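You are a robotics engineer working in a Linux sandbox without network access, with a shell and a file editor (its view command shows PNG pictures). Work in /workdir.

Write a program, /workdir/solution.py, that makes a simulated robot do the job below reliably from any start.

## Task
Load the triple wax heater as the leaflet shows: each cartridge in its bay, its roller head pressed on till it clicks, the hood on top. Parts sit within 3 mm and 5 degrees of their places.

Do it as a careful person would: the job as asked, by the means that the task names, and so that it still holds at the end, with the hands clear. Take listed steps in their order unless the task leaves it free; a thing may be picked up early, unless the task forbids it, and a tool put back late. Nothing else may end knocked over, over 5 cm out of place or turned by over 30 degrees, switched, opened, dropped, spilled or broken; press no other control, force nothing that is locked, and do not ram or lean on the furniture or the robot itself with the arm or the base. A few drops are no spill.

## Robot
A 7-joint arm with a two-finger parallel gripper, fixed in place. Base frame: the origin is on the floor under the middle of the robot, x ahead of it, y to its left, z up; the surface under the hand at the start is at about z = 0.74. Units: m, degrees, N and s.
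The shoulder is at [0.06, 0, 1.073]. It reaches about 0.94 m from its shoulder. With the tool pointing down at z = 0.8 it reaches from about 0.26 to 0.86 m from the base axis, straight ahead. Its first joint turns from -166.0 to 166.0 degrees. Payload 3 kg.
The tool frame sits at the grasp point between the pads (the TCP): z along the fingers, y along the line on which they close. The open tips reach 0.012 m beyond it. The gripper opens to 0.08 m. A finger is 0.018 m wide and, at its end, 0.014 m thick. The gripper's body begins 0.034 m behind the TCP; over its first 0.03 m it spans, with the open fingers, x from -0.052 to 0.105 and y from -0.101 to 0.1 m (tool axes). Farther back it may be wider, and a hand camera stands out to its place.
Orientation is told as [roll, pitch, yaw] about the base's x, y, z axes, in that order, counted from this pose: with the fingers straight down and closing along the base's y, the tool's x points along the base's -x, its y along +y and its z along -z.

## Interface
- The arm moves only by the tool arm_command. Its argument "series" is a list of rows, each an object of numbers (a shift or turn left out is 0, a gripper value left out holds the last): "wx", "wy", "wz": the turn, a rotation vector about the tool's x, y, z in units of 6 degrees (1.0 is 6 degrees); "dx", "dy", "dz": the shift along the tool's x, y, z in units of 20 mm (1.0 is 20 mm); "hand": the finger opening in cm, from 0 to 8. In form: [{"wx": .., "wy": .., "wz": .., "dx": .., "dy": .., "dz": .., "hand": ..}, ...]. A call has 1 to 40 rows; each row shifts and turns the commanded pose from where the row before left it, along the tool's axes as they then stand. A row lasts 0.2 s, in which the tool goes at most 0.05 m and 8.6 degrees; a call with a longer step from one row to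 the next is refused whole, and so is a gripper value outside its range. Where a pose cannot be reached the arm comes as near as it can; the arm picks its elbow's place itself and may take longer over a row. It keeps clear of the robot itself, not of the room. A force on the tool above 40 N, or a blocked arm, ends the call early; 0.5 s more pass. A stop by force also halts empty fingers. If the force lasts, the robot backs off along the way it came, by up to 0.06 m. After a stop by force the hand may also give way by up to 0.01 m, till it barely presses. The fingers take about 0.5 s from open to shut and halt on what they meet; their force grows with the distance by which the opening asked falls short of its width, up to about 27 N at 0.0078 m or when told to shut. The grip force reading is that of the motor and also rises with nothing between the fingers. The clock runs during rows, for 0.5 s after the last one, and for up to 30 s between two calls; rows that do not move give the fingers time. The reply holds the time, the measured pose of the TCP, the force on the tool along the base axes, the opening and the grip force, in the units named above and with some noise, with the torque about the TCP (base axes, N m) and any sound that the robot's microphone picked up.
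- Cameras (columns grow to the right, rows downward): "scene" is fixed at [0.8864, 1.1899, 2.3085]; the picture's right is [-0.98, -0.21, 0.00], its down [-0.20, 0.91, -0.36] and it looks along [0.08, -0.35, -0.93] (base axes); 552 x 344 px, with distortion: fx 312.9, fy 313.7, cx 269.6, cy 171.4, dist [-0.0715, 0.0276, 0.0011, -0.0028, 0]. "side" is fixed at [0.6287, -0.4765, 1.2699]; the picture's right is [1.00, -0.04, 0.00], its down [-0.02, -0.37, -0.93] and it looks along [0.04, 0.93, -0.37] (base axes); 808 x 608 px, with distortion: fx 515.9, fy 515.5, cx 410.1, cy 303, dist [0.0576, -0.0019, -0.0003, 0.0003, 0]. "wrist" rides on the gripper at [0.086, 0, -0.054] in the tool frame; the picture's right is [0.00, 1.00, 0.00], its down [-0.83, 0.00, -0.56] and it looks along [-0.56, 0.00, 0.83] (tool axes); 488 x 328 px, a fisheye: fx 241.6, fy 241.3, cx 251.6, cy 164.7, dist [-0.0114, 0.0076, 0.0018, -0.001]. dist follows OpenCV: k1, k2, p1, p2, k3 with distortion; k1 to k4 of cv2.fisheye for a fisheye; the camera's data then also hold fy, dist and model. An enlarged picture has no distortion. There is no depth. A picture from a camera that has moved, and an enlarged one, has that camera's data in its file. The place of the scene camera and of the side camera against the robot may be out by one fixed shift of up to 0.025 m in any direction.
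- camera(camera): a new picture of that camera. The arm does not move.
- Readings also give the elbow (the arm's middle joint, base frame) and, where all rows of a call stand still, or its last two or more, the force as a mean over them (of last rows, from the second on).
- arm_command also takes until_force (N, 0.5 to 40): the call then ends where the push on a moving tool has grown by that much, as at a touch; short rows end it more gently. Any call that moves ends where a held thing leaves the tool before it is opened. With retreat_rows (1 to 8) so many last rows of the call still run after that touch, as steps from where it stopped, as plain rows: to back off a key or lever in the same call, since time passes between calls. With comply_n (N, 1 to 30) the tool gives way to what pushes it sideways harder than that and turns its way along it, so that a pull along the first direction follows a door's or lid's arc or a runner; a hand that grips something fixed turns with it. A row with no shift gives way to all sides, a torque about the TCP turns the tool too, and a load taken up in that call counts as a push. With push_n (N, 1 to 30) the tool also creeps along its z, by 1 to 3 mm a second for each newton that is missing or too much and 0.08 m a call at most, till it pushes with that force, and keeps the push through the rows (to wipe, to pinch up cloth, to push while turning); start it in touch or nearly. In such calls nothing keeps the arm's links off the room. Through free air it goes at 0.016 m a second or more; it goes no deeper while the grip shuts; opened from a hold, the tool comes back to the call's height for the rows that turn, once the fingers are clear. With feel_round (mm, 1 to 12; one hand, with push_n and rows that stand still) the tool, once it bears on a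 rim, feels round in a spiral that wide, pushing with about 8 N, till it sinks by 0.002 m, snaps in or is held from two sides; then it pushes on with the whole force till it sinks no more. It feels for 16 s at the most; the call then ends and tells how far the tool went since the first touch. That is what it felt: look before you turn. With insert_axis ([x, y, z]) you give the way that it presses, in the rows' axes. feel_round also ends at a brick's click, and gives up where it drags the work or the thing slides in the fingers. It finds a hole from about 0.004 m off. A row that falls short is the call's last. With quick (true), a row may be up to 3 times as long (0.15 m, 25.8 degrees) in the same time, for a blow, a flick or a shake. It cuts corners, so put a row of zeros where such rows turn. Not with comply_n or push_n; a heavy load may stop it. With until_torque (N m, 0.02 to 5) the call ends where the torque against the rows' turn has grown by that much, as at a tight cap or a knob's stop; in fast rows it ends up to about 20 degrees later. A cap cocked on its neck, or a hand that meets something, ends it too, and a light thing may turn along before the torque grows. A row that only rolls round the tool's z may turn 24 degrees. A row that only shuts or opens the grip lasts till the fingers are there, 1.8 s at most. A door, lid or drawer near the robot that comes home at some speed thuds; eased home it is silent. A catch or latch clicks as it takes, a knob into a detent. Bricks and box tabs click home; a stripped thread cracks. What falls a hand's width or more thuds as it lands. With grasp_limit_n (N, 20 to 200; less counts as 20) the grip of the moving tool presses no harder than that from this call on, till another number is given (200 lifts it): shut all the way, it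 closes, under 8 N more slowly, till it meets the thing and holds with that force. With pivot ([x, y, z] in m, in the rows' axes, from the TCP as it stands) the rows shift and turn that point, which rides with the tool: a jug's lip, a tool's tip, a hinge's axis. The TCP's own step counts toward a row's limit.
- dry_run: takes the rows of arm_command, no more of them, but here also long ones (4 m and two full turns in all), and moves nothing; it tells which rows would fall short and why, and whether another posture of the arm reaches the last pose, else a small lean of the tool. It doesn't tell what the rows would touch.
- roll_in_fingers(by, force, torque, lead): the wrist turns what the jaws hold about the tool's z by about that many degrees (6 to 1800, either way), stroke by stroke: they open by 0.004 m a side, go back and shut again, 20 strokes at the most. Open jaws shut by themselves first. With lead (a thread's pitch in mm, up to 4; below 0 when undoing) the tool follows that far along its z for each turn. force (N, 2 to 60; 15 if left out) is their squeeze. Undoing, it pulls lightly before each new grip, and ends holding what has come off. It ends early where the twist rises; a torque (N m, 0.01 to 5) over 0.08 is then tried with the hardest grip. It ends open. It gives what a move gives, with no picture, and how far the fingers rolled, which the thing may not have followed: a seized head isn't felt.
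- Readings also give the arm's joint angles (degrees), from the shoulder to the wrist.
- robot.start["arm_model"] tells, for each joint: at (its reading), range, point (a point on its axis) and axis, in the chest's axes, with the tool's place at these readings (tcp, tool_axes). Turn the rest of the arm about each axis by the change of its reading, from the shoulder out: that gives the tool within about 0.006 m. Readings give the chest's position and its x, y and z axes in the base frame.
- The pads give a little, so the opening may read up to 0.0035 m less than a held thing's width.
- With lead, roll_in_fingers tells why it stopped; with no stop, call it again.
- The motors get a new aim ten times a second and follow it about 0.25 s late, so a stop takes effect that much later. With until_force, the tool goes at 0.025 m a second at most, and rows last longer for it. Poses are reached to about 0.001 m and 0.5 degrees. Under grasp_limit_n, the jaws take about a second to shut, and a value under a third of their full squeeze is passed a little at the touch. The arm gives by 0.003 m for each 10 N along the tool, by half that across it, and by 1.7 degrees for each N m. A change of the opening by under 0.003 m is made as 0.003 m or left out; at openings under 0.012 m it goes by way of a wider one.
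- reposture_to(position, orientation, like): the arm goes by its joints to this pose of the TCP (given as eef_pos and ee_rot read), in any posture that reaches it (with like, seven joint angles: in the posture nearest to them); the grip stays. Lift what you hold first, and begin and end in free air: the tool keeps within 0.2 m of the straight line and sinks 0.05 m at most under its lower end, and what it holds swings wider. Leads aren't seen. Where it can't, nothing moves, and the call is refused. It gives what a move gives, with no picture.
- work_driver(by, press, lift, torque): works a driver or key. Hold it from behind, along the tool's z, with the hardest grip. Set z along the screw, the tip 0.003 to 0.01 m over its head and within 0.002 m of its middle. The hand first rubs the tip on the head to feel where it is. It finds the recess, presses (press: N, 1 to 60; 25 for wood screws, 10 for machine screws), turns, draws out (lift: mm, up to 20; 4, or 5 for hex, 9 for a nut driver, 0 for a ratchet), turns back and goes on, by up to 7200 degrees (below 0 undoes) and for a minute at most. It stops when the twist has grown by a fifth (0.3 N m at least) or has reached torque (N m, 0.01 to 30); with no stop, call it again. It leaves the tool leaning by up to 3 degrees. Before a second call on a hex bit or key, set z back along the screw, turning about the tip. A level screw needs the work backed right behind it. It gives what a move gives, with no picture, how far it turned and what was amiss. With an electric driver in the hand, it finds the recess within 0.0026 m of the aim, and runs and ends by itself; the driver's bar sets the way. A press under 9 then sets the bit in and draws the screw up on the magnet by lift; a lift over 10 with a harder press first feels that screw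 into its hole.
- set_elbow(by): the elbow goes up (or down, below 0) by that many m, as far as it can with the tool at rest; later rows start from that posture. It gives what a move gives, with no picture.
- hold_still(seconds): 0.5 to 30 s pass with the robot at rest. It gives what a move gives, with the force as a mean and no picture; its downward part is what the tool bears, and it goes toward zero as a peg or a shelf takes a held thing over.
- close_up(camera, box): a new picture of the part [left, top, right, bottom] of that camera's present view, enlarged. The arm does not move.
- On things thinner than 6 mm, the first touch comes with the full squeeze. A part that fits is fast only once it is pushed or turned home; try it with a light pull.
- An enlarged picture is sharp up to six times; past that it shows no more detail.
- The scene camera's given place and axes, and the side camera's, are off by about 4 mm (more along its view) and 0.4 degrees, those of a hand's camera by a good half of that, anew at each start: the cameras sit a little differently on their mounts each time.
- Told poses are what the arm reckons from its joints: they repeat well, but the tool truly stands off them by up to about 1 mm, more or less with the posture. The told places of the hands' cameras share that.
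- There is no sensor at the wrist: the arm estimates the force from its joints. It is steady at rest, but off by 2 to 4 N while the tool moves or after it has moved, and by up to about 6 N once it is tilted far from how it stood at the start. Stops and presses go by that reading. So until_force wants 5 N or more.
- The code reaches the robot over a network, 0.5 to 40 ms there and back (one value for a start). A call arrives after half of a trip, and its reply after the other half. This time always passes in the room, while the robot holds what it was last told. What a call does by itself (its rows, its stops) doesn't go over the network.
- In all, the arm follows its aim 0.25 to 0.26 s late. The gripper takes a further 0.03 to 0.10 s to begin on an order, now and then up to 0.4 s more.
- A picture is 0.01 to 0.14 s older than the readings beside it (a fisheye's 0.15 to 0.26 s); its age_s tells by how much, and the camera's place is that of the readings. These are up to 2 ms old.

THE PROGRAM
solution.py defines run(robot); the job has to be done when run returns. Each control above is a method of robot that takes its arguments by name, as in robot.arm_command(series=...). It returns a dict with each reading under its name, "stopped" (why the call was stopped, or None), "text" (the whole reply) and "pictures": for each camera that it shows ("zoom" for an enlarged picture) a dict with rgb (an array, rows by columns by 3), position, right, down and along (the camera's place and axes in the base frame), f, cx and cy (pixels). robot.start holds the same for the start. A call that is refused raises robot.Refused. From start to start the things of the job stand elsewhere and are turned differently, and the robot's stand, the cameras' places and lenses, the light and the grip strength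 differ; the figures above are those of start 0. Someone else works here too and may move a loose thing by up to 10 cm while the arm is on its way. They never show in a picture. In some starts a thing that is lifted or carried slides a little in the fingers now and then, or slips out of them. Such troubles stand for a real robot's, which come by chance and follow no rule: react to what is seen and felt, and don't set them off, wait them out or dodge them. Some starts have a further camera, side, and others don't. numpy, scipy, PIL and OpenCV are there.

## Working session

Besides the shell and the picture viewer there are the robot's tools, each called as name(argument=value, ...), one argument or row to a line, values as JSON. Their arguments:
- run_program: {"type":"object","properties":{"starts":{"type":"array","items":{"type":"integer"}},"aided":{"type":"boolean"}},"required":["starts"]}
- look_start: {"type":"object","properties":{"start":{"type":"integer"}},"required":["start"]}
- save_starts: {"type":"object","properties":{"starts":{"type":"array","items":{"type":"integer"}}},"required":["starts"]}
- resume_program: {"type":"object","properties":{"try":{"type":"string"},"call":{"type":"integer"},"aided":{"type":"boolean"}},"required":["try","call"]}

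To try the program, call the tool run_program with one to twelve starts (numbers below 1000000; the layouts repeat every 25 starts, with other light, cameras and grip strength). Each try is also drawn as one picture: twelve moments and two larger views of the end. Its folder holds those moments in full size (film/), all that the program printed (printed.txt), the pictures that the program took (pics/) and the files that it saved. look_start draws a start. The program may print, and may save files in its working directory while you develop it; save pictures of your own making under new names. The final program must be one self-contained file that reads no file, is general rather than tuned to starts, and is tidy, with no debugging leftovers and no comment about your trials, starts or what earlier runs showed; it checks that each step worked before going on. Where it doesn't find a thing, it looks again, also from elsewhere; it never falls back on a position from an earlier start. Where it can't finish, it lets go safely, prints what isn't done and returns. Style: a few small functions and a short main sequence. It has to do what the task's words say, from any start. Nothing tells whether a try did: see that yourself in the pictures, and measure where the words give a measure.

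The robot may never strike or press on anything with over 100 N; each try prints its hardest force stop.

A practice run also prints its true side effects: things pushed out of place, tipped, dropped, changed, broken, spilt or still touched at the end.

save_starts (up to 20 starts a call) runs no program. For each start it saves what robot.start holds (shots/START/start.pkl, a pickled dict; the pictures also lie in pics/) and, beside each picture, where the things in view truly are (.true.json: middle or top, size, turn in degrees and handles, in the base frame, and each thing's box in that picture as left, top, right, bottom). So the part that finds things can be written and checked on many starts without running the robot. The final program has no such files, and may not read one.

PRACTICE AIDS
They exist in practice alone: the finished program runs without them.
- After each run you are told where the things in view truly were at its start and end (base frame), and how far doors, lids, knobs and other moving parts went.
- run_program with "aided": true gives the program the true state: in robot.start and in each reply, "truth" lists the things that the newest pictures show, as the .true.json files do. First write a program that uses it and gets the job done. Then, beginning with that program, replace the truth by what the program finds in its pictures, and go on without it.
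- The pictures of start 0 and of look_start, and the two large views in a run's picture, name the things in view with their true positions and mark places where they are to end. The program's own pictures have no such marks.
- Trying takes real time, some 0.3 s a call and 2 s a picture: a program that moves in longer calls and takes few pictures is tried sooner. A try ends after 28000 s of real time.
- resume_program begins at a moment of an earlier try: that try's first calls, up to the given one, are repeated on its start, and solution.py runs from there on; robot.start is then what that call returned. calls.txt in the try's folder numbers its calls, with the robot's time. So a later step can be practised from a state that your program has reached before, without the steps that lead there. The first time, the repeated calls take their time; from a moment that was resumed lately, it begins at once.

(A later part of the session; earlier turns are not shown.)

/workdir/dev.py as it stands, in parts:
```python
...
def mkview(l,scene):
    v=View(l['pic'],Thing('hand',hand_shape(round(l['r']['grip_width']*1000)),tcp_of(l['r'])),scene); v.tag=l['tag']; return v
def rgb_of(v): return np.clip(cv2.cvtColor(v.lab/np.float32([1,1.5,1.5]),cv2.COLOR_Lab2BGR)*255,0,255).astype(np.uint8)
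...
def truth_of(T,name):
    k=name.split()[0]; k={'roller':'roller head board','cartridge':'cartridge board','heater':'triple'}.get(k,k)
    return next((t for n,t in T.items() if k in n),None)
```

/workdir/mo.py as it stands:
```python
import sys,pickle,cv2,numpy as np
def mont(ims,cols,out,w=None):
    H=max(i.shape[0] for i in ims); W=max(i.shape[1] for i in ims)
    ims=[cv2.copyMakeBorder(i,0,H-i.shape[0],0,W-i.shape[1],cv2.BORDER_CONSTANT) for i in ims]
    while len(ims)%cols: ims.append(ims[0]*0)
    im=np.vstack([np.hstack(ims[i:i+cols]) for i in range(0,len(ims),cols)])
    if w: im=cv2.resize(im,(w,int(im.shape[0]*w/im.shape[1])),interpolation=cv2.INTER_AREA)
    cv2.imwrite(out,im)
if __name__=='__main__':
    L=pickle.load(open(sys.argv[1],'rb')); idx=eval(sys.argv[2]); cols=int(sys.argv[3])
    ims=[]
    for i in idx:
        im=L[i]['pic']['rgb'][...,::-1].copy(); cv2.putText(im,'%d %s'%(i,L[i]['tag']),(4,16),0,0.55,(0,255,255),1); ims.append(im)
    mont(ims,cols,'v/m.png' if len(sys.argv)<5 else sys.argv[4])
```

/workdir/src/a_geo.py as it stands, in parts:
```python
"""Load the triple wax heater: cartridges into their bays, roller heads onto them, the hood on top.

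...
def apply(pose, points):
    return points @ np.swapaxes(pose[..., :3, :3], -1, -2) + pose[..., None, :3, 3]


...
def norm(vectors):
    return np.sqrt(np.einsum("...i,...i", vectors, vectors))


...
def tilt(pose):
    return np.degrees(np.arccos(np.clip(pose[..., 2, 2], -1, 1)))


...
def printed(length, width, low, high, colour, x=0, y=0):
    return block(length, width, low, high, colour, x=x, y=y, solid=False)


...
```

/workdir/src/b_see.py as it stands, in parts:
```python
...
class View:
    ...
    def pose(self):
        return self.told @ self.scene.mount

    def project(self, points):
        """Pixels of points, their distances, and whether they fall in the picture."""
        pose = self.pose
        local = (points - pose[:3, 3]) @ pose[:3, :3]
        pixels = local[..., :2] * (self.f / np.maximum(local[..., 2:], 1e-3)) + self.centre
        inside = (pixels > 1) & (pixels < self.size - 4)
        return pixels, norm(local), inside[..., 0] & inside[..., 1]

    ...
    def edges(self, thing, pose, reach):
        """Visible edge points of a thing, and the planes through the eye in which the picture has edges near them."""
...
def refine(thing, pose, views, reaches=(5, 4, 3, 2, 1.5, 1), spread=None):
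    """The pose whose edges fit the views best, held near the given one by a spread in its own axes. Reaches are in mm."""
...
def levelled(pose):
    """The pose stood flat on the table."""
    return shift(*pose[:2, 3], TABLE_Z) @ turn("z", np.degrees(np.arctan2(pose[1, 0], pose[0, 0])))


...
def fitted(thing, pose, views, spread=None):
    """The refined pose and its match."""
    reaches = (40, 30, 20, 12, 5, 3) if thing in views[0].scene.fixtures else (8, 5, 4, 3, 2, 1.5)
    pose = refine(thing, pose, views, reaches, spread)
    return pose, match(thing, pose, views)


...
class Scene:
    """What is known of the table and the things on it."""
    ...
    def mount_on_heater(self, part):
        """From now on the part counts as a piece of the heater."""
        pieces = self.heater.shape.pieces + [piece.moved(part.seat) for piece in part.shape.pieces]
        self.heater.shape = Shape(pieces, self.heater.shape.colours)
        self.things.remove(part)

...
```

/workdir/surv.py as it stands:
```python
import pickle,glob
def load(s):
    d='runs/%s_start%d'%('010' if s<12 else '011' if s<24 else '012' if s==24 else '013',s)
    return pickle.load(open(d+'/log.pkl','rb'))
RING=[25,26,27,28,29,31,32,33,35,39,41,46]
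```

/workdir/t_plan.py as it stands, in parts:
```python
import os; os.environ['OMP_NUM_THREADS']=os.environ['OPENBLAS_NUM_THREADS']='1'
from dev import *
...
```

```bash
cd /workdir && grep -v "^         \|elbow\|survey #" runs/014_start3/printed.txt | sed 's/stopped in row [0-9]*: the force on the tool changed by as much a/FS/; s/ cartridge//; s/   look//' | awk 'NR>44' | grep -n -v "^\[ *[0-9]*\] L.*heater q0.[67]" | cut -d: -f2- | cut -c1-130 | awk 'NR<=110'
```

```text
[ 315]  L72 #212 rose q0.82 0.93 d1.1mm 0.4deg err(1.3 0.2 0.1 y-0.0 t0.5)
[ 315]  L72 #212 heater q0.76 0.94 d1.9mm 1.3deg err(0.9 0.3 0.6 y0.1 t0.0)
[ 318]  L74 #215 rose q0.82 0.92 d0.2mm 0.2deg err(1.2 -0.3 0.5 y-0.1 t-0.8)
[ 318]  L74 #215 heater q0.72 0.93 d0.2mm 0.0deg err(0.9 0.1 0.7 y0.1 t0.0)
[ 320]   #217 [] FS [0.3, 0.4, 0.3]
[ 324]    let go #217 off [0.  0.1 0.2] [ 0.  -0.   0.1] [0.3, 0.4, 0.3]
[ 328]  L76 #222 rose q0.80 0.88 d1.0mm 1.3deg err(1.5 -0.8 0.4 y0.3 t0.3)
[ 328]  L76 #222 heater q0.74 0.91 d0.3mm 0.0deg err(1.2 -0.1 0.7 y0.1 t0.0)
[ 328] SEATED rose [ 0.2 -1.9  0.2 -1.3  0.   0.2]
[ 335]  L78 #227 aloe q0.79 0.89 d1.0mm 0.9deg err(1.4 -0.1 0.5 y0.2 t0.5)
[ 339] TAKE #229 aloe t0 c1.1 w25/45 l3>3 SEAT q [ 82.  55.   5.  63.  -3.  59. -38.]
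[ 344]    holds 25 26.0
[ 348]  L80 #236 aloe q0.80 0.94 d0.7mm 1.2deg err(1.4 -0.2 0.5 y0.1 t1.2)
[ 348]  L80 #236 heater q0.75 0.93 d0.3mm 0.0deg err(1.2 0.2 0.6 y0.1 t0.0)
[ 351]  L82 #239 aloe q0.78 0.94 d0.5mm 0.3deg err(1.5 0.6 0.3 y0.1 t-0.4)
[ 351]  L82 #239 heater q0.74 0.94 d0.3mm 0.1deg err(1.3 -0.1 0.7 y0.2 t0.0)
[ 353]   #241 [] FS [0.8, -0.5, 1.6]
[ 357]    let go #241 off [ 0.   0.5 -0.1] [ 0.  -0.2  0.1] [0.8, -0.5, 1.6]
[ 361]  L84 #246 aloe q0.72 0.87 d1.9mm 2.8deg err(2.4 -1.2 0.9 y0.3 t1.8)
[ 361]  L84 #246 heater q0.77 0.91 d0.3mm 0.2deg err(1.6 -0.0 0.7 y-0.0 t0.0)
[ 361] NOT SEATED aloe [ 2.3 -3.5  0.7 -2.5 -1.3  0.3]
[ 365]  L86 #251 aloe q0.73 0.92 d0.7mm 0.9deg err(2.2 -0.6 0.6 y0.2 t1.0)
[ 369] TAKE #253 aloe t2 c1.2 w25/45 l2>3 SEAT q [ 53.  26.   5. 111.  -2.  44. -93.]
[ 374]    holds 25 25.7
[ 376]  L88 #260 aloe q0.05 0.64 d8.8mm 31.7deg err(-25.4 15.5 10.1 y-0.2 t-14.1)
Looking again: the aloe is not as expected.
[ 384]   #264 [] FS [2.5, 0.0, -12.5]
[ 385]    let go #264 off [-340.2  -29.5   61.2] [0.1 0.9 9. ] [2.5, 0.0, -12.5]
[ 446]  L99 #296 aloe q0.74 0.87 d0.6mm 5.1deg err(-1.0 1.1 1.5 y0.1 t5.3)
[ 450] TAKE #298 aloe t6 c1.1 w25/45 l6>0 SEAT q [ 68.  31.  18. 105.  -4.  44. -74.]
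[ 455]    holds 25 26.1
[ 458]  L101 #305 aloe q0.30 0.72 d10.2mm 28.8deg err(-13.4 5.8 2.0 y0.3 t-13.7)
Looking again: the aloe is not as expected.
[ 463]   #309 [] FS [2.9, 3.6, -12.9]
[ 464]    let go #309 off [205.2 -44.4  58.3] [ 0.5  0.1 -1. ] [2.9, 3.6, -12.9]
[ 528]  L115 #345 aloe q0.49 0.93 d1.3mm 1.0deg err(-0.9 0.5 0.2 y-0.2 t-0.0)
[ 532] TAKE #347 aloe t1 c1.2 w25/45 l3>3 SEAT q [ 70.  20.  -5. 119.   8.  43.  83.]
[ 538]    holds 25 25.6
[ 539]  L117 #354 aloe q0.56 0.70 d8.5mm 7.3deg err(-16.5 7.2 -2.6 y-0.3 t-34.2)
[ 539]  L117 #354 heater q0.34 0.30 d11.4mm 3.6deg err(-56.8 23.4 -88.5 y-3.7 t-42.0)
Looking again: the heater is not as expected.
[ 546]   #358 [] FS [3.6, 2.5, -10.8]
[ 547]    let go #358 off [ 121.1 -113.1   66.2] [ 1.6 -0.3  1.4] [3.6, 2.5, -10.8]
[ 613]  L133 #396 aloe q0.76 0.94 d1.9mm 0.4deg err(1.5 0.5 -1.2 y-0.5 t0.2)
[ 618] TAKE #398 aloe t1 c1.1 w25/45 l4>3 SEAT q [  48.    7.    0.  136.    5.   39. -110.]
[ 623]    holds 25 25.5
[ 625]  L135 #405 aloe q0.43 0.60 d5.9mm 11.6deg err(-13.5 8.0 2.8 y0.5 t-26.8)
Looking again: the aloe is not as expected.
[ 630]   #409 [] FS [1.2, -2.4, -12.5]
[ 632]    let go #409 off [-105.2  176.4   72.1] [-0.3  0.   6.2] [1.2, -2.4, -12.5]
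[ 691]  L148 #444 aloe q0.75 0.93 d1.3mm 0.7deg err(1.2 0.0 -0.5 y0.1 t-0.4)
[ 696] TAKE #446 aloe t2 c0.9 w25/45 l4>3 SEAT q [  56.   31.    2.   98.    3.   54. -107.]
[ 701]    holds 25 26.3
[ 702]  L150 #453 aloe q0.46 0.60 d20.2mm 4.5deg err(-0.4 0.8 -1.4 y-0.2 t-32.8)
[ 702]  L150 #453 heater q0.50 0.11 d14.1mm 0.2deg err(-55.5 19.3 -86.5 y1.3 t-40.0)
Looking again: the heater is not as expected.
[ 711]   #457 [] FS [2.4, -0.9, -11.3]
[ 712]    let go #457 off [-327.6   -2.    68.2] [ 0.7  0.4 -3. ] [2.4, -0.9, -11.3]
[ 771]  L161 #490 aloe q0.75 0.94 d1.9mm 1.0deg err(0.7 0.6 -0.6 y0.3 t-0.6)
[ 776] TAKE #492 aloe t1 c0.9 w25/45 l4>3 SEAT q [ 74.  28.  13. 104.  -2.  47. -74.]
[ 781]    holds 25 25.9
[ 783]  L163 #499 aloe q0.64 0.65 d21.7mm 9.9deg err(4.3 -0.4 0.5 y0.4 t-21.8)
[ 783]  L163 #499 heater q0.39 0.30 d12.4mm 1.9deg err(-71.1 19.3 -76.5 y-1.4 t-34.0)
Looking again: the heater is not as expected.
[ 789]   #503 [] FS [3.1, 1.7, -12.7]
[ 790]    let go #503 off [206.3 -47.5  57.5] [ 1.   0.3 -1.9] [3.1, 1.7, -12.7]
[ 856]  L177 #539 aloe q0.75 0.83 d3.7mm 5.3deg err(1.5 0.9 2.9 y-0.7 t5.0)
[ 861] TAKE #541 aloe t5 c1.0 w25/45 l8>3 SEAT q [ 49.  17.  17. 118.   4.  45. -93.]
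[ 866]    holds 25 26.4
[ 868]  L179 #548 aloe q0.65 0.58 d20.5mm 12.3deg err(4.3 -0.6 1.3 y0.8 t-18.7)
[ 868]  L179 #548 heater q0.22 0.44 d17.4mm 0.1deg err(-73.4 33.6 -69.5 y0.6 t-34.0)
Looking again: the heater is not as expected.
[ 874]   #552 [] FS [2.9, 2.9, -12.3]
[ 875]    let go #552 off [ 141.4 -107.8   66.7] [2.5 0.1 1.7] [2.9, 2.9, -12.3]
[ 940]  L199 #597 aloe q0.70 0.93 d1.0mm 0.4deg err(1.9 0.3 -0.7 y0.2 t0.2)
[ 945] TAKE #599 aloe t2 c1.2 w25/45 l4>3 SEAT q [  61.    3.  -11.  138.    6.   38. -103.]
[ 950]    holds 25 26.0
[ 951]  L201 #606 aloe q0.63 0.56 d23.0mm 8.4deg err(6.3 -3.3 1.1 y-0.4 t-18.4)
[ 951]  L201 #606 heater q0.37 0.38 d9.4mm 1.5deg err(-44.1 39.3 -67.5 y-1.4 t-31.0)
Looking again: the heater is not as expected.
[ 957]   #610 [] FS [1.3, 0.8, -9.5]
[ 958]    let go #610 off [  76.5 -177.6   63.9] [ 0.3 -0.5 12.7] [1.3, 0.8, -9.5]
[1019]  L214 #647 aloe q0.78 0.93 d1.5mm 0.5deg err(1.2 0.6 -0.1 y0.4 t-0.3)
[1023] TAKE #649 aloe t6 c0.8 w25/45 l3>3 SEAT q [  68.   29.   -9.   97.    2.   53. -103.]
[1028]    holds 25 26.1
[1030]  L216 #656 aloe q0.80 0.93 d3.5mm 2.6deg err(1.0 0.1 0.4 y-0.2 t-0.6)
[1030]  L216 #656 heater q0.75 0.93 d2.4mm 0.5deg err(1.6 1.0 0.6 y0.2 t0.0)
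[1032]  L218 #659 aloe q0.81 0.93 d0.6mm 0.2deg err(1.0 0.4 -0.1 y0.3 t-0.6)
[1032]  L218 #659 heater q0.73 0.93 d0.2mm 0.1deg err(1.5 0.8 0.7 y0.3 t0.0)
[1034]   #661 [] FS [0.4, -1.5, 0.8]
[1039]    let go #661 off [ 0.2 -0.5  0.5] [0.  0.1 0. ] [0.4, -1.5, 0.8]
[1042]  L220 #666 aloe q0.71 0.88 d2.7mm 3.0deg err(3.0 -0.8 1.5 y0.3 t2.1)
[1042]  L220 #666 heater q0.78 0.92 d0.3mm 0.2deg err(1.7 1.0 0.7 y0.1 t0.0)
[1042] NOT SEATED aloe [ 3.3 -3.9  1.4 -2.7 -1.5  0.2]
[1046]  L222 #671 aloe q0.71 0.92 d1.1mm 0.9deg err(2.4 -0.3 0.7 y0.2 t1.5)
[1050] TAKE #673 aloe t2 c1.1 w25/45 l1>3 SEAT q [  63.   35.   -6.   96.    5.   51. -106.]
[1056]    holds 25 26.6
[1058]  L224 #680 aloe q0.01 0.49 d15.4mm 9.1deg err(-12.0 4.6 -4.2 y-0.3 t-38.3)
Looking again: the aloe is not as expected.
[1066]   #684 [] FS [3.2, 0.6, -12.0]
[1067]    let go #684 off [340.3  28.5  61.4] [ 0.  -0.1 -0.7] [3.2, 0.6, -12.0]
[1128]  L235 #717 aloe q0.63 0.73 d10.6mm 15.4deg err(3.8 5.3 16.3 y4.6 t20.8)
[1133] TAKE #719 aloe t22 c1.7 w25/45 l15>9 SEAT q [ 55.  27.  30. 116. -13.  27. -72.]
[1138]    holds 26 26.1
[1139]   #725 [] stopped in row 9: the held thing left the tool; the commande [0.6, 0.8, 0.7]
Looking again: the aloe slipped out of the fingers.
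[1143]   #726 [] stopped in row 1: the held thing left the tool; the commande [0.0, 1.8, 0.1]
[1201]  L248 #758 aloe q0.76 0.86 d1.4mm 4.2deg err(-0.8 0.8 1.1 y-0.4 t4.9)
[1205] TAKE #760 aloe t5 c1.1 w25/45 l5>0 SEAT q [ 52.  30.  27. 108. -11.  46. -76.]
[1210]    holds 25 25.8
```

View /workdir/runs/014_start3/film.png

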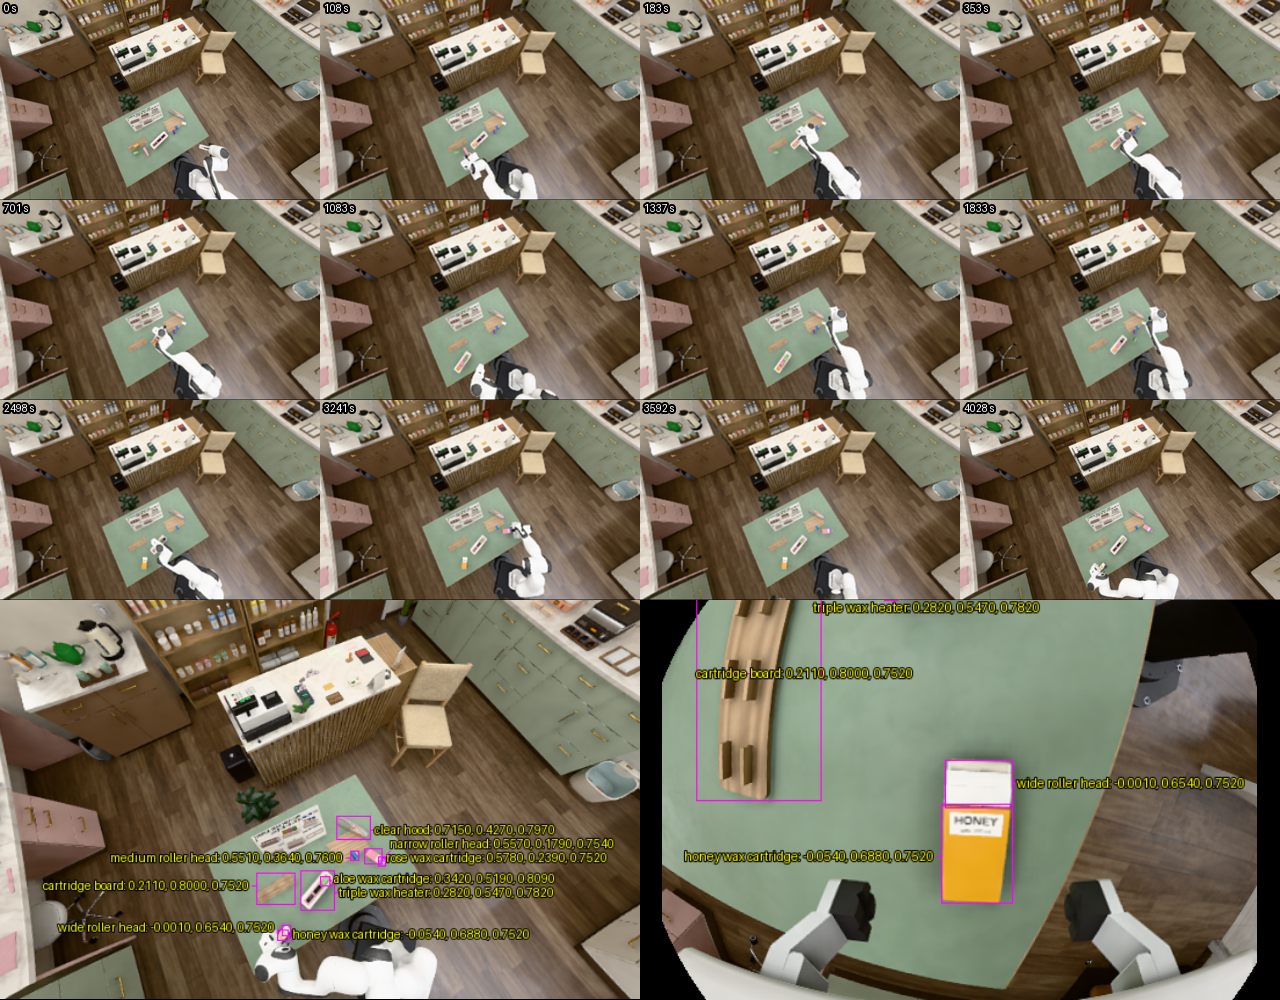

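```bash
cd /workdir && grep -v "^         \|elbow\|survey #" runs/014_start3/printed.txt | sed 's/stopped in row [0-9]*: the force on the tool changed by as much a/FS/; s/ cartridge//; s/   look//' | grep -v "^\[ *[0-9]*\] L.*heater q0.[67]" > v/l.txt; n=$(grep -n "head" v/l.txt | head -1 | cut -d: -f1); sed -n "$((n-3)),$((n+62))p" v/l.txt | cut -c1-125; grep -n "stopped" v/l.txt | grep -v "held thing" | cut -c1-160 | head
```

```text
[1862]  L378 #1178 aloe q0.71 0.88 d2.1mm 2.1deg err(3.2 -1.2 1.2 y0.0 t1.1)
[1862]  L378 #1178 heater q0.77 0.86 d0.2mm 0.3deg err(2.3 0.3 0.5 y-0.3 t0.0)
[1862] SEATED aloe [ 1.5 -3.2  1.2 -2.1 -0.3  0.3]
[1870]  L380 #1183 wide head q0.86 0.93 d2.8mm 2.4deg err(0.3 0.6 1.2 y-0.2 t0.4)
[1873] TAKE #1185 wide head t110 c14.5 w54/74 l53>36 t21 [0.52 0.22] q [  72.   48.  -45.  109. -132.    9.   -0.]
[1879]    holds 54 25.8
[1889]  L382 #1193 wide head q0.39 0.91 d1.2mm 0.3deg err(1.6 -0.5 -1.0 y0.1 t-0.3)
Looking again: the wide head is not as expected.
[1892]   #1197 [] FS [1.0, 1.0, -1.9]
[1896]    let go #1197 off [0.7 0.9 0.2] [-0.  -0.1  0.1] [1.0, 1.0, -1.9]
[1942]  L390 #1225 wide head q0.70 0.84 d4.4mm 1.4deg err(-0.2 -2.2 3.9 y0.2 t0.3)
[1946] TAKE #1227 wide head t0 c1.3 w24/44 l6>6 SEAT q [ 43.  25. -16. 131.   7.  30. -38.]
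[1951]    holds 23 26.4
[1956]  L392 #1234 wide head q0.49 0.81 d3.1mm 0.8deg err(3.5 -0.4 1.3 y-0.1 t0.5)
[1956]  L392 #1234 heater q0.75 0.90 d0.3mm 0.3deg err(1.7 0.5 0.6 y-0.3 t0.0)
[1959]  L394 #1237 wide head q0.50 0.74 d0.9mm 15.3deg err(4.0 -0.2 0.6 y-0.6 t14.6)
[1959]  L394 #1237 heater q0.71 0.91 d0.5mm 0.0deg err(2.0 0.2 0.6 y-0.3 t0.0)
[1962]  L396 #1240 wide head q0.35 0.75 d10.6mm 12.2deg err(-5.1 3.4 3.7 y0.3 t-3.7)
Looking again: the wide head is not as expected.
[1969]   #1244 [] FS [1.5, 1.4, -1.7]
[1972]    let go #1244 off [-166.7   15.2 -106.7] [ 0.3  0.  45.2] [1.5, 1.4, -1.7]
[2029]  L405 #1277 wide head q0.56 0.82 d4.7mm 0.8deg err(-2.0 -0.4 3.7 y-0.0 t0.8)
[2033] TAKE #1279 wide head t1 c1.0 w24/44 l1>0 SEAT q [ 92.  40.  -4. 101.   4.  38.  66.]
[2038]    holds 23 26.2
[2046]  L407 #1286 wide head q0.58 0.78 d2.0mm 0.3deg err(2.0 -0.1 1.1 y0.8 t-0.8)
[2046]  L407 #1286 heater q0.74 0.90 d0.1mm 0.0deg err(1.9 0.5 0.6 y-0.2 t0.0)
[2049]  L409 #1289 wide head q0.55 0.78 d0.7mm 0.6deg err(2.0 -0.1 0.8 y0.7 t-0.4)
[2049]  L409 #1289 heater q0.70 0.90 d0.5mm 0.1deg err(1.9 -0.0 0.7 y-0.3 t0.0)
[2051]   #1291 ['heard: snap'] FS [-1.1, -4.1, 5.4]
[2053]    let go #1291 off [-0.7 -0.8  0.7] [0.2 0.3 0.1] [-1.1, -4.1, 5.4]
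[2057]  L411 #1296 wide head q0.64 0.81 d3.2mm 0.7deg err(3.5 -0.4 2.6 y0.3 t0.6)
[2057]  L411 #1296 heater q0.70 0.89 d0.4mm 0.2deg err(1.8 0.3 0.6 y-0.1 t0.0)
[2057]    PRESS [ 1.6 -0.9  3.  -0.6 -0.1 -0.6]
[2061]   #1299 [] FS [2.0, 0.2, 5.2]
[2066]  L413 #1303 wide head q0.68 0.78 d4.4mm 1.4deg err(3.0 -0.1 4.9 y0.3 t1.2)
[2066]  L413 #1303 heater q0.73 0.87 d0.2mm 0.0deg err(1.6 0.5 0.6 y-0.1 t0.0)
[2066]    PRESS [ 0.8 -0.6  4.3 -0.4  1.2 -0.6]
[2070]   #1306 [] FS [1.7, 0.5, 4.9]
[2075]  L415 #1310 wide head q0.67 0.79 d4.8mm 1.2deg err(3.2 -0.3 5.2 y0.5 t1.1)
[2075]  L415 #1310 heater q0.73 0.89 d0.1mm 0.1deg err(1.6 0.5 0.6 y0.0 t0.0)
[2075]    PRESS [ 1.1 -0.9  4.6 -0.8  0.7 -0.5]
[2079]   #1313 [] FS [0.6, 0.7, 2.8]
[2084] NOT SEATED wide head [0. 0. 0. 0. 0. 0.]
[2087]  L417 #1320 wide head q0.63 0.82 d3.5mm 0.7deg err(3.4 -0.2 3.8 y0.4 t0.3)
[2091] TAKE #1322 wide head t0 c0.9 w24/44 l0>0 SEAT q [ 59.  21.  16. 116.  -8.  45. -75.]
[2096]    holds 23 25.8
[2098]  L419 #1329 wide head q0.54 0.79 d3.1mm 0.3deg err(2.1 -0.7 0.9 y0.0 t0.3)
[2098]  L419 #1329 heater q0.70 0.60 d0.1mm 0.2deg err(1.6 0.5 0.6 y-0.2 t0.0)
[2098]   #1330 [] stopped in row 4: the force on the tool passed its limit at  [2.5, 2.7, 0.4]
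[2101]  L421 #1332 wide head q0.46 0.80 d5.5mm 1.4deg err(2.7 0.1 1.7 y0.5 t-1.1)
[2101]  L421 #1332 heater q0.65 0.45 d2.8mm 2.8deg err(2.5 3.2 0.5 y2.6 t0.0)
[2101]   #1333 [] stopped in row 3: the force on the tool passed its limit at  [1.2, 1.1, -0.1]
[2104]  L423 #1335 wide head q0.55 0.80 d1.6mm 0.4deg err(2.5 -0.3 0.8 y0.7 t0.8)
[2104]  L423 #1335 heater q0.67 0.63 d3.0mm 2.8deg err(1.0 0.6 0.5 y-0.2 t0.0)
[2104]   #1336 [] stopped in row 3: the force on the tool passed its limit at  [2.0, 2.2, -1.4]
[2108]  L425 #1338 wide head q0.52 0.81 d0.6mm 1.0deg err(3.1 -0.1 1.1 y-0.1 t0.0)
[2108]  L425 #1338 heater q0.64 0.62 d0.5mm 0.1deg err(1.5 0.9 0.5 y-0.2 t0.0)
[2108]   #1339 [] stopped in row 3: the force on the tool passed its limit at  [1.6, 1.9, -0.3]
[2111]   #1340 [] FS [1.0, -0.8, 3.4]
[2113]   #1342 [] stopped in row 4: the force on the tool passed its limit at  [3.1, 2.7, -0.7]
[2114]  L427 #1344 wide head q0.55 0.80 d0.6mm 0.6deg err(3.0 -0.4 1.4 y-0.1 t-0.0)
[2114]  L427 #1344 heater q0.61 0.65 d0.4mm 0.3deg err(1.1 0.9 0.5 y-0.5 t0.0)
[2114]   #1345 [] stopped in row 3: the force on the tool passed its limit at  [1.6, 2.3, -0.2]
[2118]  L429 #1347 wide head q0.55 0.82 d0.7mm 0.5deg err(2.9 -0.7 0.9 y0.1 t-0.1)
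[2118]  L429 #1347 heater q0.60 0.61 d1.0mm 0.1deg err(1.6 0.0 0.5 y-0.6 t0.0)
[2118]   #1348 [] stopped in row 3: the force on the tool passed its limit at  [-0.2, 1.0, 4.9]
270:[2098]   #1330 [] stopped in row 4: the force on the tool passed its limit at  [2.5, 2.7, 0.4]
273:[2101]   #1333 [] stopped in row 3: the force on the tool passed its limit at  [1.2, 1.1, -0.1]
276:[2104]   #1336 [] stopped in row 3: the force on the tool passed its limit at  [2.0, 2.2, -1.4]
279:[2108]   #1339 [] stopped in row 3: the force on the tool passed its limit at  [1.6, 1.9, -0.3]
281:[2113]   #1342 [] stopped in row 4: the force on the tool passed its limit at  [3.1, 2.7, -0.7]
284:[2114]   #1345 [] stopped in row 3: the force on the tool passed its limit at  [1.6, 2.3, -0.2]
287:[2118]   #1348 [] stopped in row 3: the force on the tool passed its limit at  [-0.2, 1.0, 4.9]
290:[2121]   #1351 [] stopped in row 3: the force on the tool passed its limit at  [2.2, 1.2, 5.8]
291:[2124]   #1352 [] stopped in row 2: the force on the tool passed its limit at  [1.4, 0.8, 6.8]
292:[2126]   #1354 [] stopped in row 4: the force on the tool passed its limit at  [0.3, 0.7, 4.8]
```

```bash
cd /workdir && cat > lg.py <<'E'
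import os; os.environ['OMP_NUM_THREADS']=os.environ['OPENBLAS_NUM_THREADS']='1'
from dev import *
_C={}
def log(run):
    if run not in _C: _C[run]=pickle.load(open(glob.glob('/workdir/runs/%s*/log.pkl'%run)[0],'rb'))
    return _C[run]
def pic(l): return dict(l['pic'],rgb=cv2.imdecode(l['pic']['rgb'],1))
def scene_at(l):
    sc=Scene(); sc.mount=l['mount']; sc.balance=l['balance']
    for t in list(sc.things):
        if t.name in l['poses']: t.pose=l['poses'][t.name]
        else: sc.mount_on_heater(t)
    return sc
def thing(sc,k): return next(t for t in sc.things if k in t.name)
def views(run,idx,sc=None):
    L=log(run); sc=sc or scene_at(L[idx[-1]]); return sc,[mkview(dict(L[i],pic=pic(L[i])),sc) for i in idx]
def true_of(run,i,name):
    for l in log(run)[i::-1]:
        g=truth_of({t['name']:t for t in l['truth'] or []},name)
        if g: return g
def err(t,pose,g):
    c=pose@np.r_[0,0,g['size'][2]/2,1]; yaw=np.degrees(np.arctan2(pose[1,0],pose[0,0]))
    return np.round(np.r_[(c[:3]-g['centre'])*1e3,(yaw-g['yaw']+90)%180-90,tilt(pose)-g['tilt']],1)
def crop(im,v,t,pose,pad=1.25,size=400):
    P=v.project(apply(pose,t.shape.corners))[0]; c=(P.max(0)+P.min(0))/2; h=np.ptp(P,axis=0).max()/2*pad
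    M=np.array([[size/2/h,0,size/2-c[0]*size/2/h],[0,size/2/h,size/2-c[1]*size/2/h]]); out=cv2.warpAffine(im,M,(size,size),flags=cv2.INTER_CUBIC); raw=out.copy()
    Q,N,ok=v.edges(t,pose,0.002)
    for u,o in zip(v.project(Q)[0]@M[:,:2].T+M[:,2],ok): cv2.circle(out,tuple(int(round(a*16)) for a in u),24,(0,200,255) if o else (0,0,255),-1,cv2.LINE_AA,4)
    return out
E
cat > t1.py <<'E'
from lg import *
ims=[]
for i in (390,392,394,411,413,407):
    sc,V=views('014',[i-2,i-1]); t=thing(sc,'wide'); p,q=fitted(t,t.pose,V); print(i,err(t,p,true_of('014',i-1,t.name)),np.round(q,2)); ims.append(crop(rgb_of(V[1]),V[1],t,p))
cv2.imwrite('v/a.png',np.vstack([np.hstack(ims[:3]),np.hstack(ims[3:])]))
E
python3 t1.py
```

```text
390 [-0.2 -2.2  3.9  0.2  0.3] [0.7  0.84]
392 [ 3.8 -0.6  1.8 -0.2  1.1] [0.48 0.8 ]
394 [ 2.8  0.1  1.2 -0.2 -0.8] [0.43 0.8 ]
411 [ 3.5 -0.4  2.6  0.3  0.6] [0.64 0.81]
413 [ 3.  -0.1  4.9  0.3  1.2] [0.68 0.78]
407 [ 2.4 -0.3  1.7  0.4  0. ] [0.58 0.78]
```

View /workdir/v/a.png

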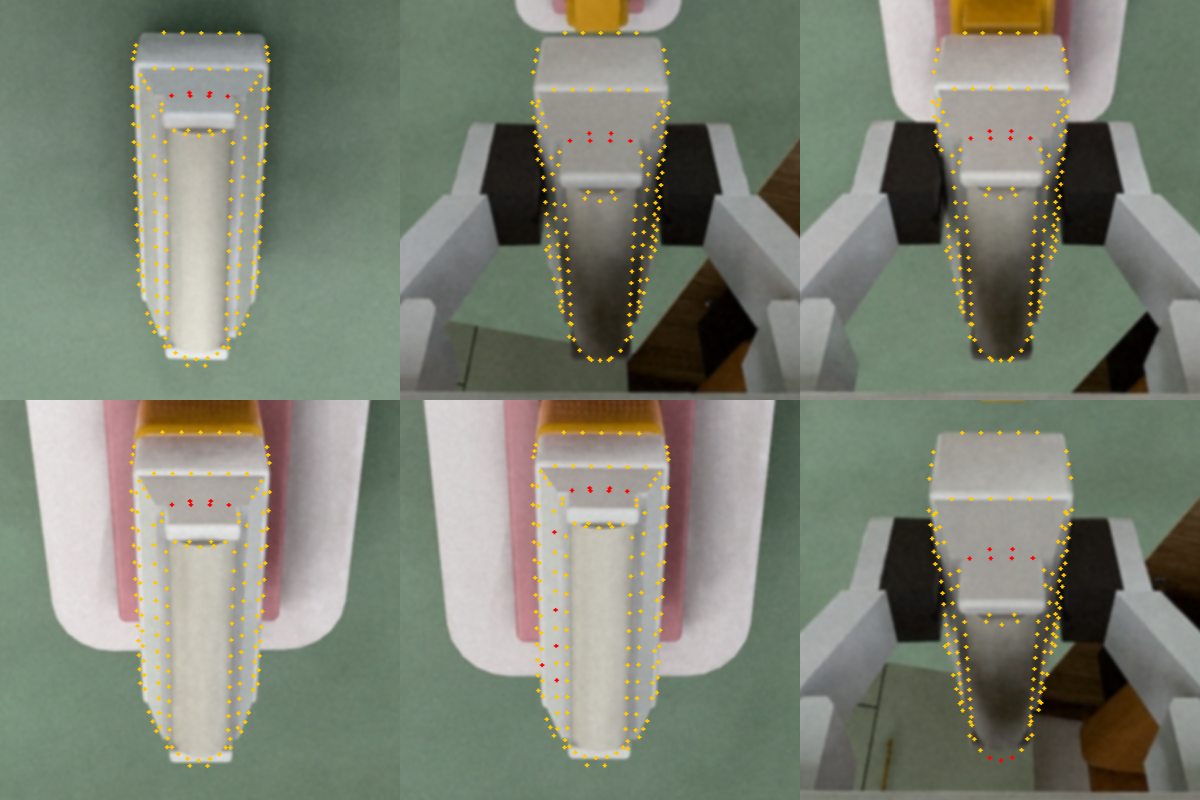

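```bash
cd /workdir && cat > t2.py <<'E'
from lg import *
L=log('014'); cases=[]
txt=open('runs/014_start3/printed.txt').read()
import re
for m in re.finditer(r'look L(\d+) #\d+ (\w+ head) q(\S+) (\S+) d\S+ \S+ err\((\S+) (\S+) (\S+) y(\S+) t(\S+)\)',txt):
    i=int(m[1]); e=np.array(m.groups()[4:],float)
    if L[i-1]['tag']=='close_up' and norm(e[:3])<7 and abs(e[4])<4 and float(m[4])>.7: cases.append((i,m[2]))
print(len(cases)); pickle.dump(cases,open('v/headcases.pkl','wb'))
ims=[]
for i,n in cases:
    g=true_of('014',i-1,n); print(i,n,'held' if L[i-1]['held'] else '',g['tilt'],g['centre'][2],end=' | ')
for i,n in [(390,'wide'),(380,'wide')]+[c for c in cases if 'narrow' in c[1]][:4]:
    sc,V=views('014',[i-2,i-1]); t=thing(sc,n); p,q=fitted(t,t.pose,V); g=true_of('014',i-1,t.name)
    if g['tilt']<2 and g['centre'][2]<.76: p=refine(t,levelled(p),V,spread=np.array([.02,.02,1e-6,1e-5,1e-5,.5]))
    print(i,err(t,p,g)); ims.append(crop(rgb_of(V[1]),V[1],t,p,1.1,430))
cv2.imwrite('v/a.png',np.vstack([np.hstack(ims[:3]),np.hstack(ims[3:])]))
E
python3 t2.py
```

```text
83
380 wide head  110 0.76 | 382 wide head held 21 0.836 | 390 wide head  0 0.757 | 392 wide head held 0 0.951 | 405 wide head  0 0.757 | 407 wide head held 1 0.953 | 409 wide head held 1 0.886 | 411 wide head  0 0.871 | 413 wide head  0 0.87 | 415 wide head  0 0.87 | 417 wide head  0 0.87 | 419 wide head held 0 0.952 | 421 wide head held 3 0.942 | 423 wide head held 0 0.941 | 425 wide head held 1 0.941 | 427 wide head held 2 0.941 | 429 wide head held 2 0.941 | 431 wide head held 2 0.941 | 433 wide head held 2 0.941 | 435 wide head held 2 0.941 | 437 wide head held 2 0.941 | 439 wide head held 3 0.941 | 441 wide head held 3 0.941 | 443 wide head held 4 0.941 | 445 wide head held 3 0.941 | 447 wide head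 held 4 0.941 | 449 wide head held 4 0.941 | 459 wide head  89 0.757 | 472 wide head  88 0.753 | 474 wide head held 37 0.833 | 476 wide head held 100 0.825 | 478 wide head  92 0.752 | 486 narrow head  119 0.755 | 488 narrow head held 98 0.826 | 490 narrow head  110 0.751 | 492 narrow head held 18 0.834 | 494 narrow head  0 0.757 | 496 narrow head held 0 0.955 | 498 narrow head held 1 0.887 | 500 narrow head  1 0.871 | 502 narrow head  0 0.87 | 504 narrow head  0 0.87 | 506 narrow head  0 0.87 | 508 narrow head held 1 0.953 | 510 narrow head held 6 0.943 | 512 narrow head held 2 0.941 | 514 narrow head held 0 0.941 | 516 narrow head held 1 0.941 | 518 narrow head held 2 0.941 | 520 narrow head held 2 0.941 | 522 narrow head held 2 0.941 | 524 narrow head held 2 0.941 | 526 narrow head held 2 0.941 | 528 narrow head held 2 0.941 | 530 narrow head held 3 0.941 | 532 narrow head held 3 0.941 | 534 narrow head held 3 0.941 | 536 narrow head held 3 0.941 | 538 narrow head held 3 0.941 | 551 narrow head  90 0.753 | 553 narrow head held 43 0.831 | 555 narrow head held 101 0.826 | 557 narrow head  93 0.752 | 571 narrow head  92 0.752 | 587 narrow head  84 0.754 | 603 narrow head  86 0.753 | 615 narrow head  83 0.754 | 627 narrow head  83 0.754 | 639 narrow head  93 0.752 | 649 narrow head  89 0.753 | 663 narrow head  86 0.754 | 675 narrow head  82 0.755 | 685 narrow head  83 0.754 | 699 narrow head  87 0.753 | 709 narrow head  86 0.753 | 711 narrow head held 44 0.825 | 713 narrow head held 101 0.825 | 715 narrow head  92 0.752 | 731 narrow head  93 0.752 | 745 narrow head  83 0.754 | 757 narrow head  83 0.754 | 769 wide head  84 0.754 | 777 wide head held 52 0.838 | 390 [ 0.5 -1.   0.5  0.3  0. ]
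380 [ 0.3  0.6  1.2 -0.2  0.4]
486 [ 2.4  0.1 -0.2 -1.2  2.2]
488 [ 2.5 -0.4  1.3 -0.7 -1.3]
490 [ 2.2 -0.8 -0.8  0.3  0.1]
492 [ 1.5  0.1  1.2 -0.3 -0.6]
```

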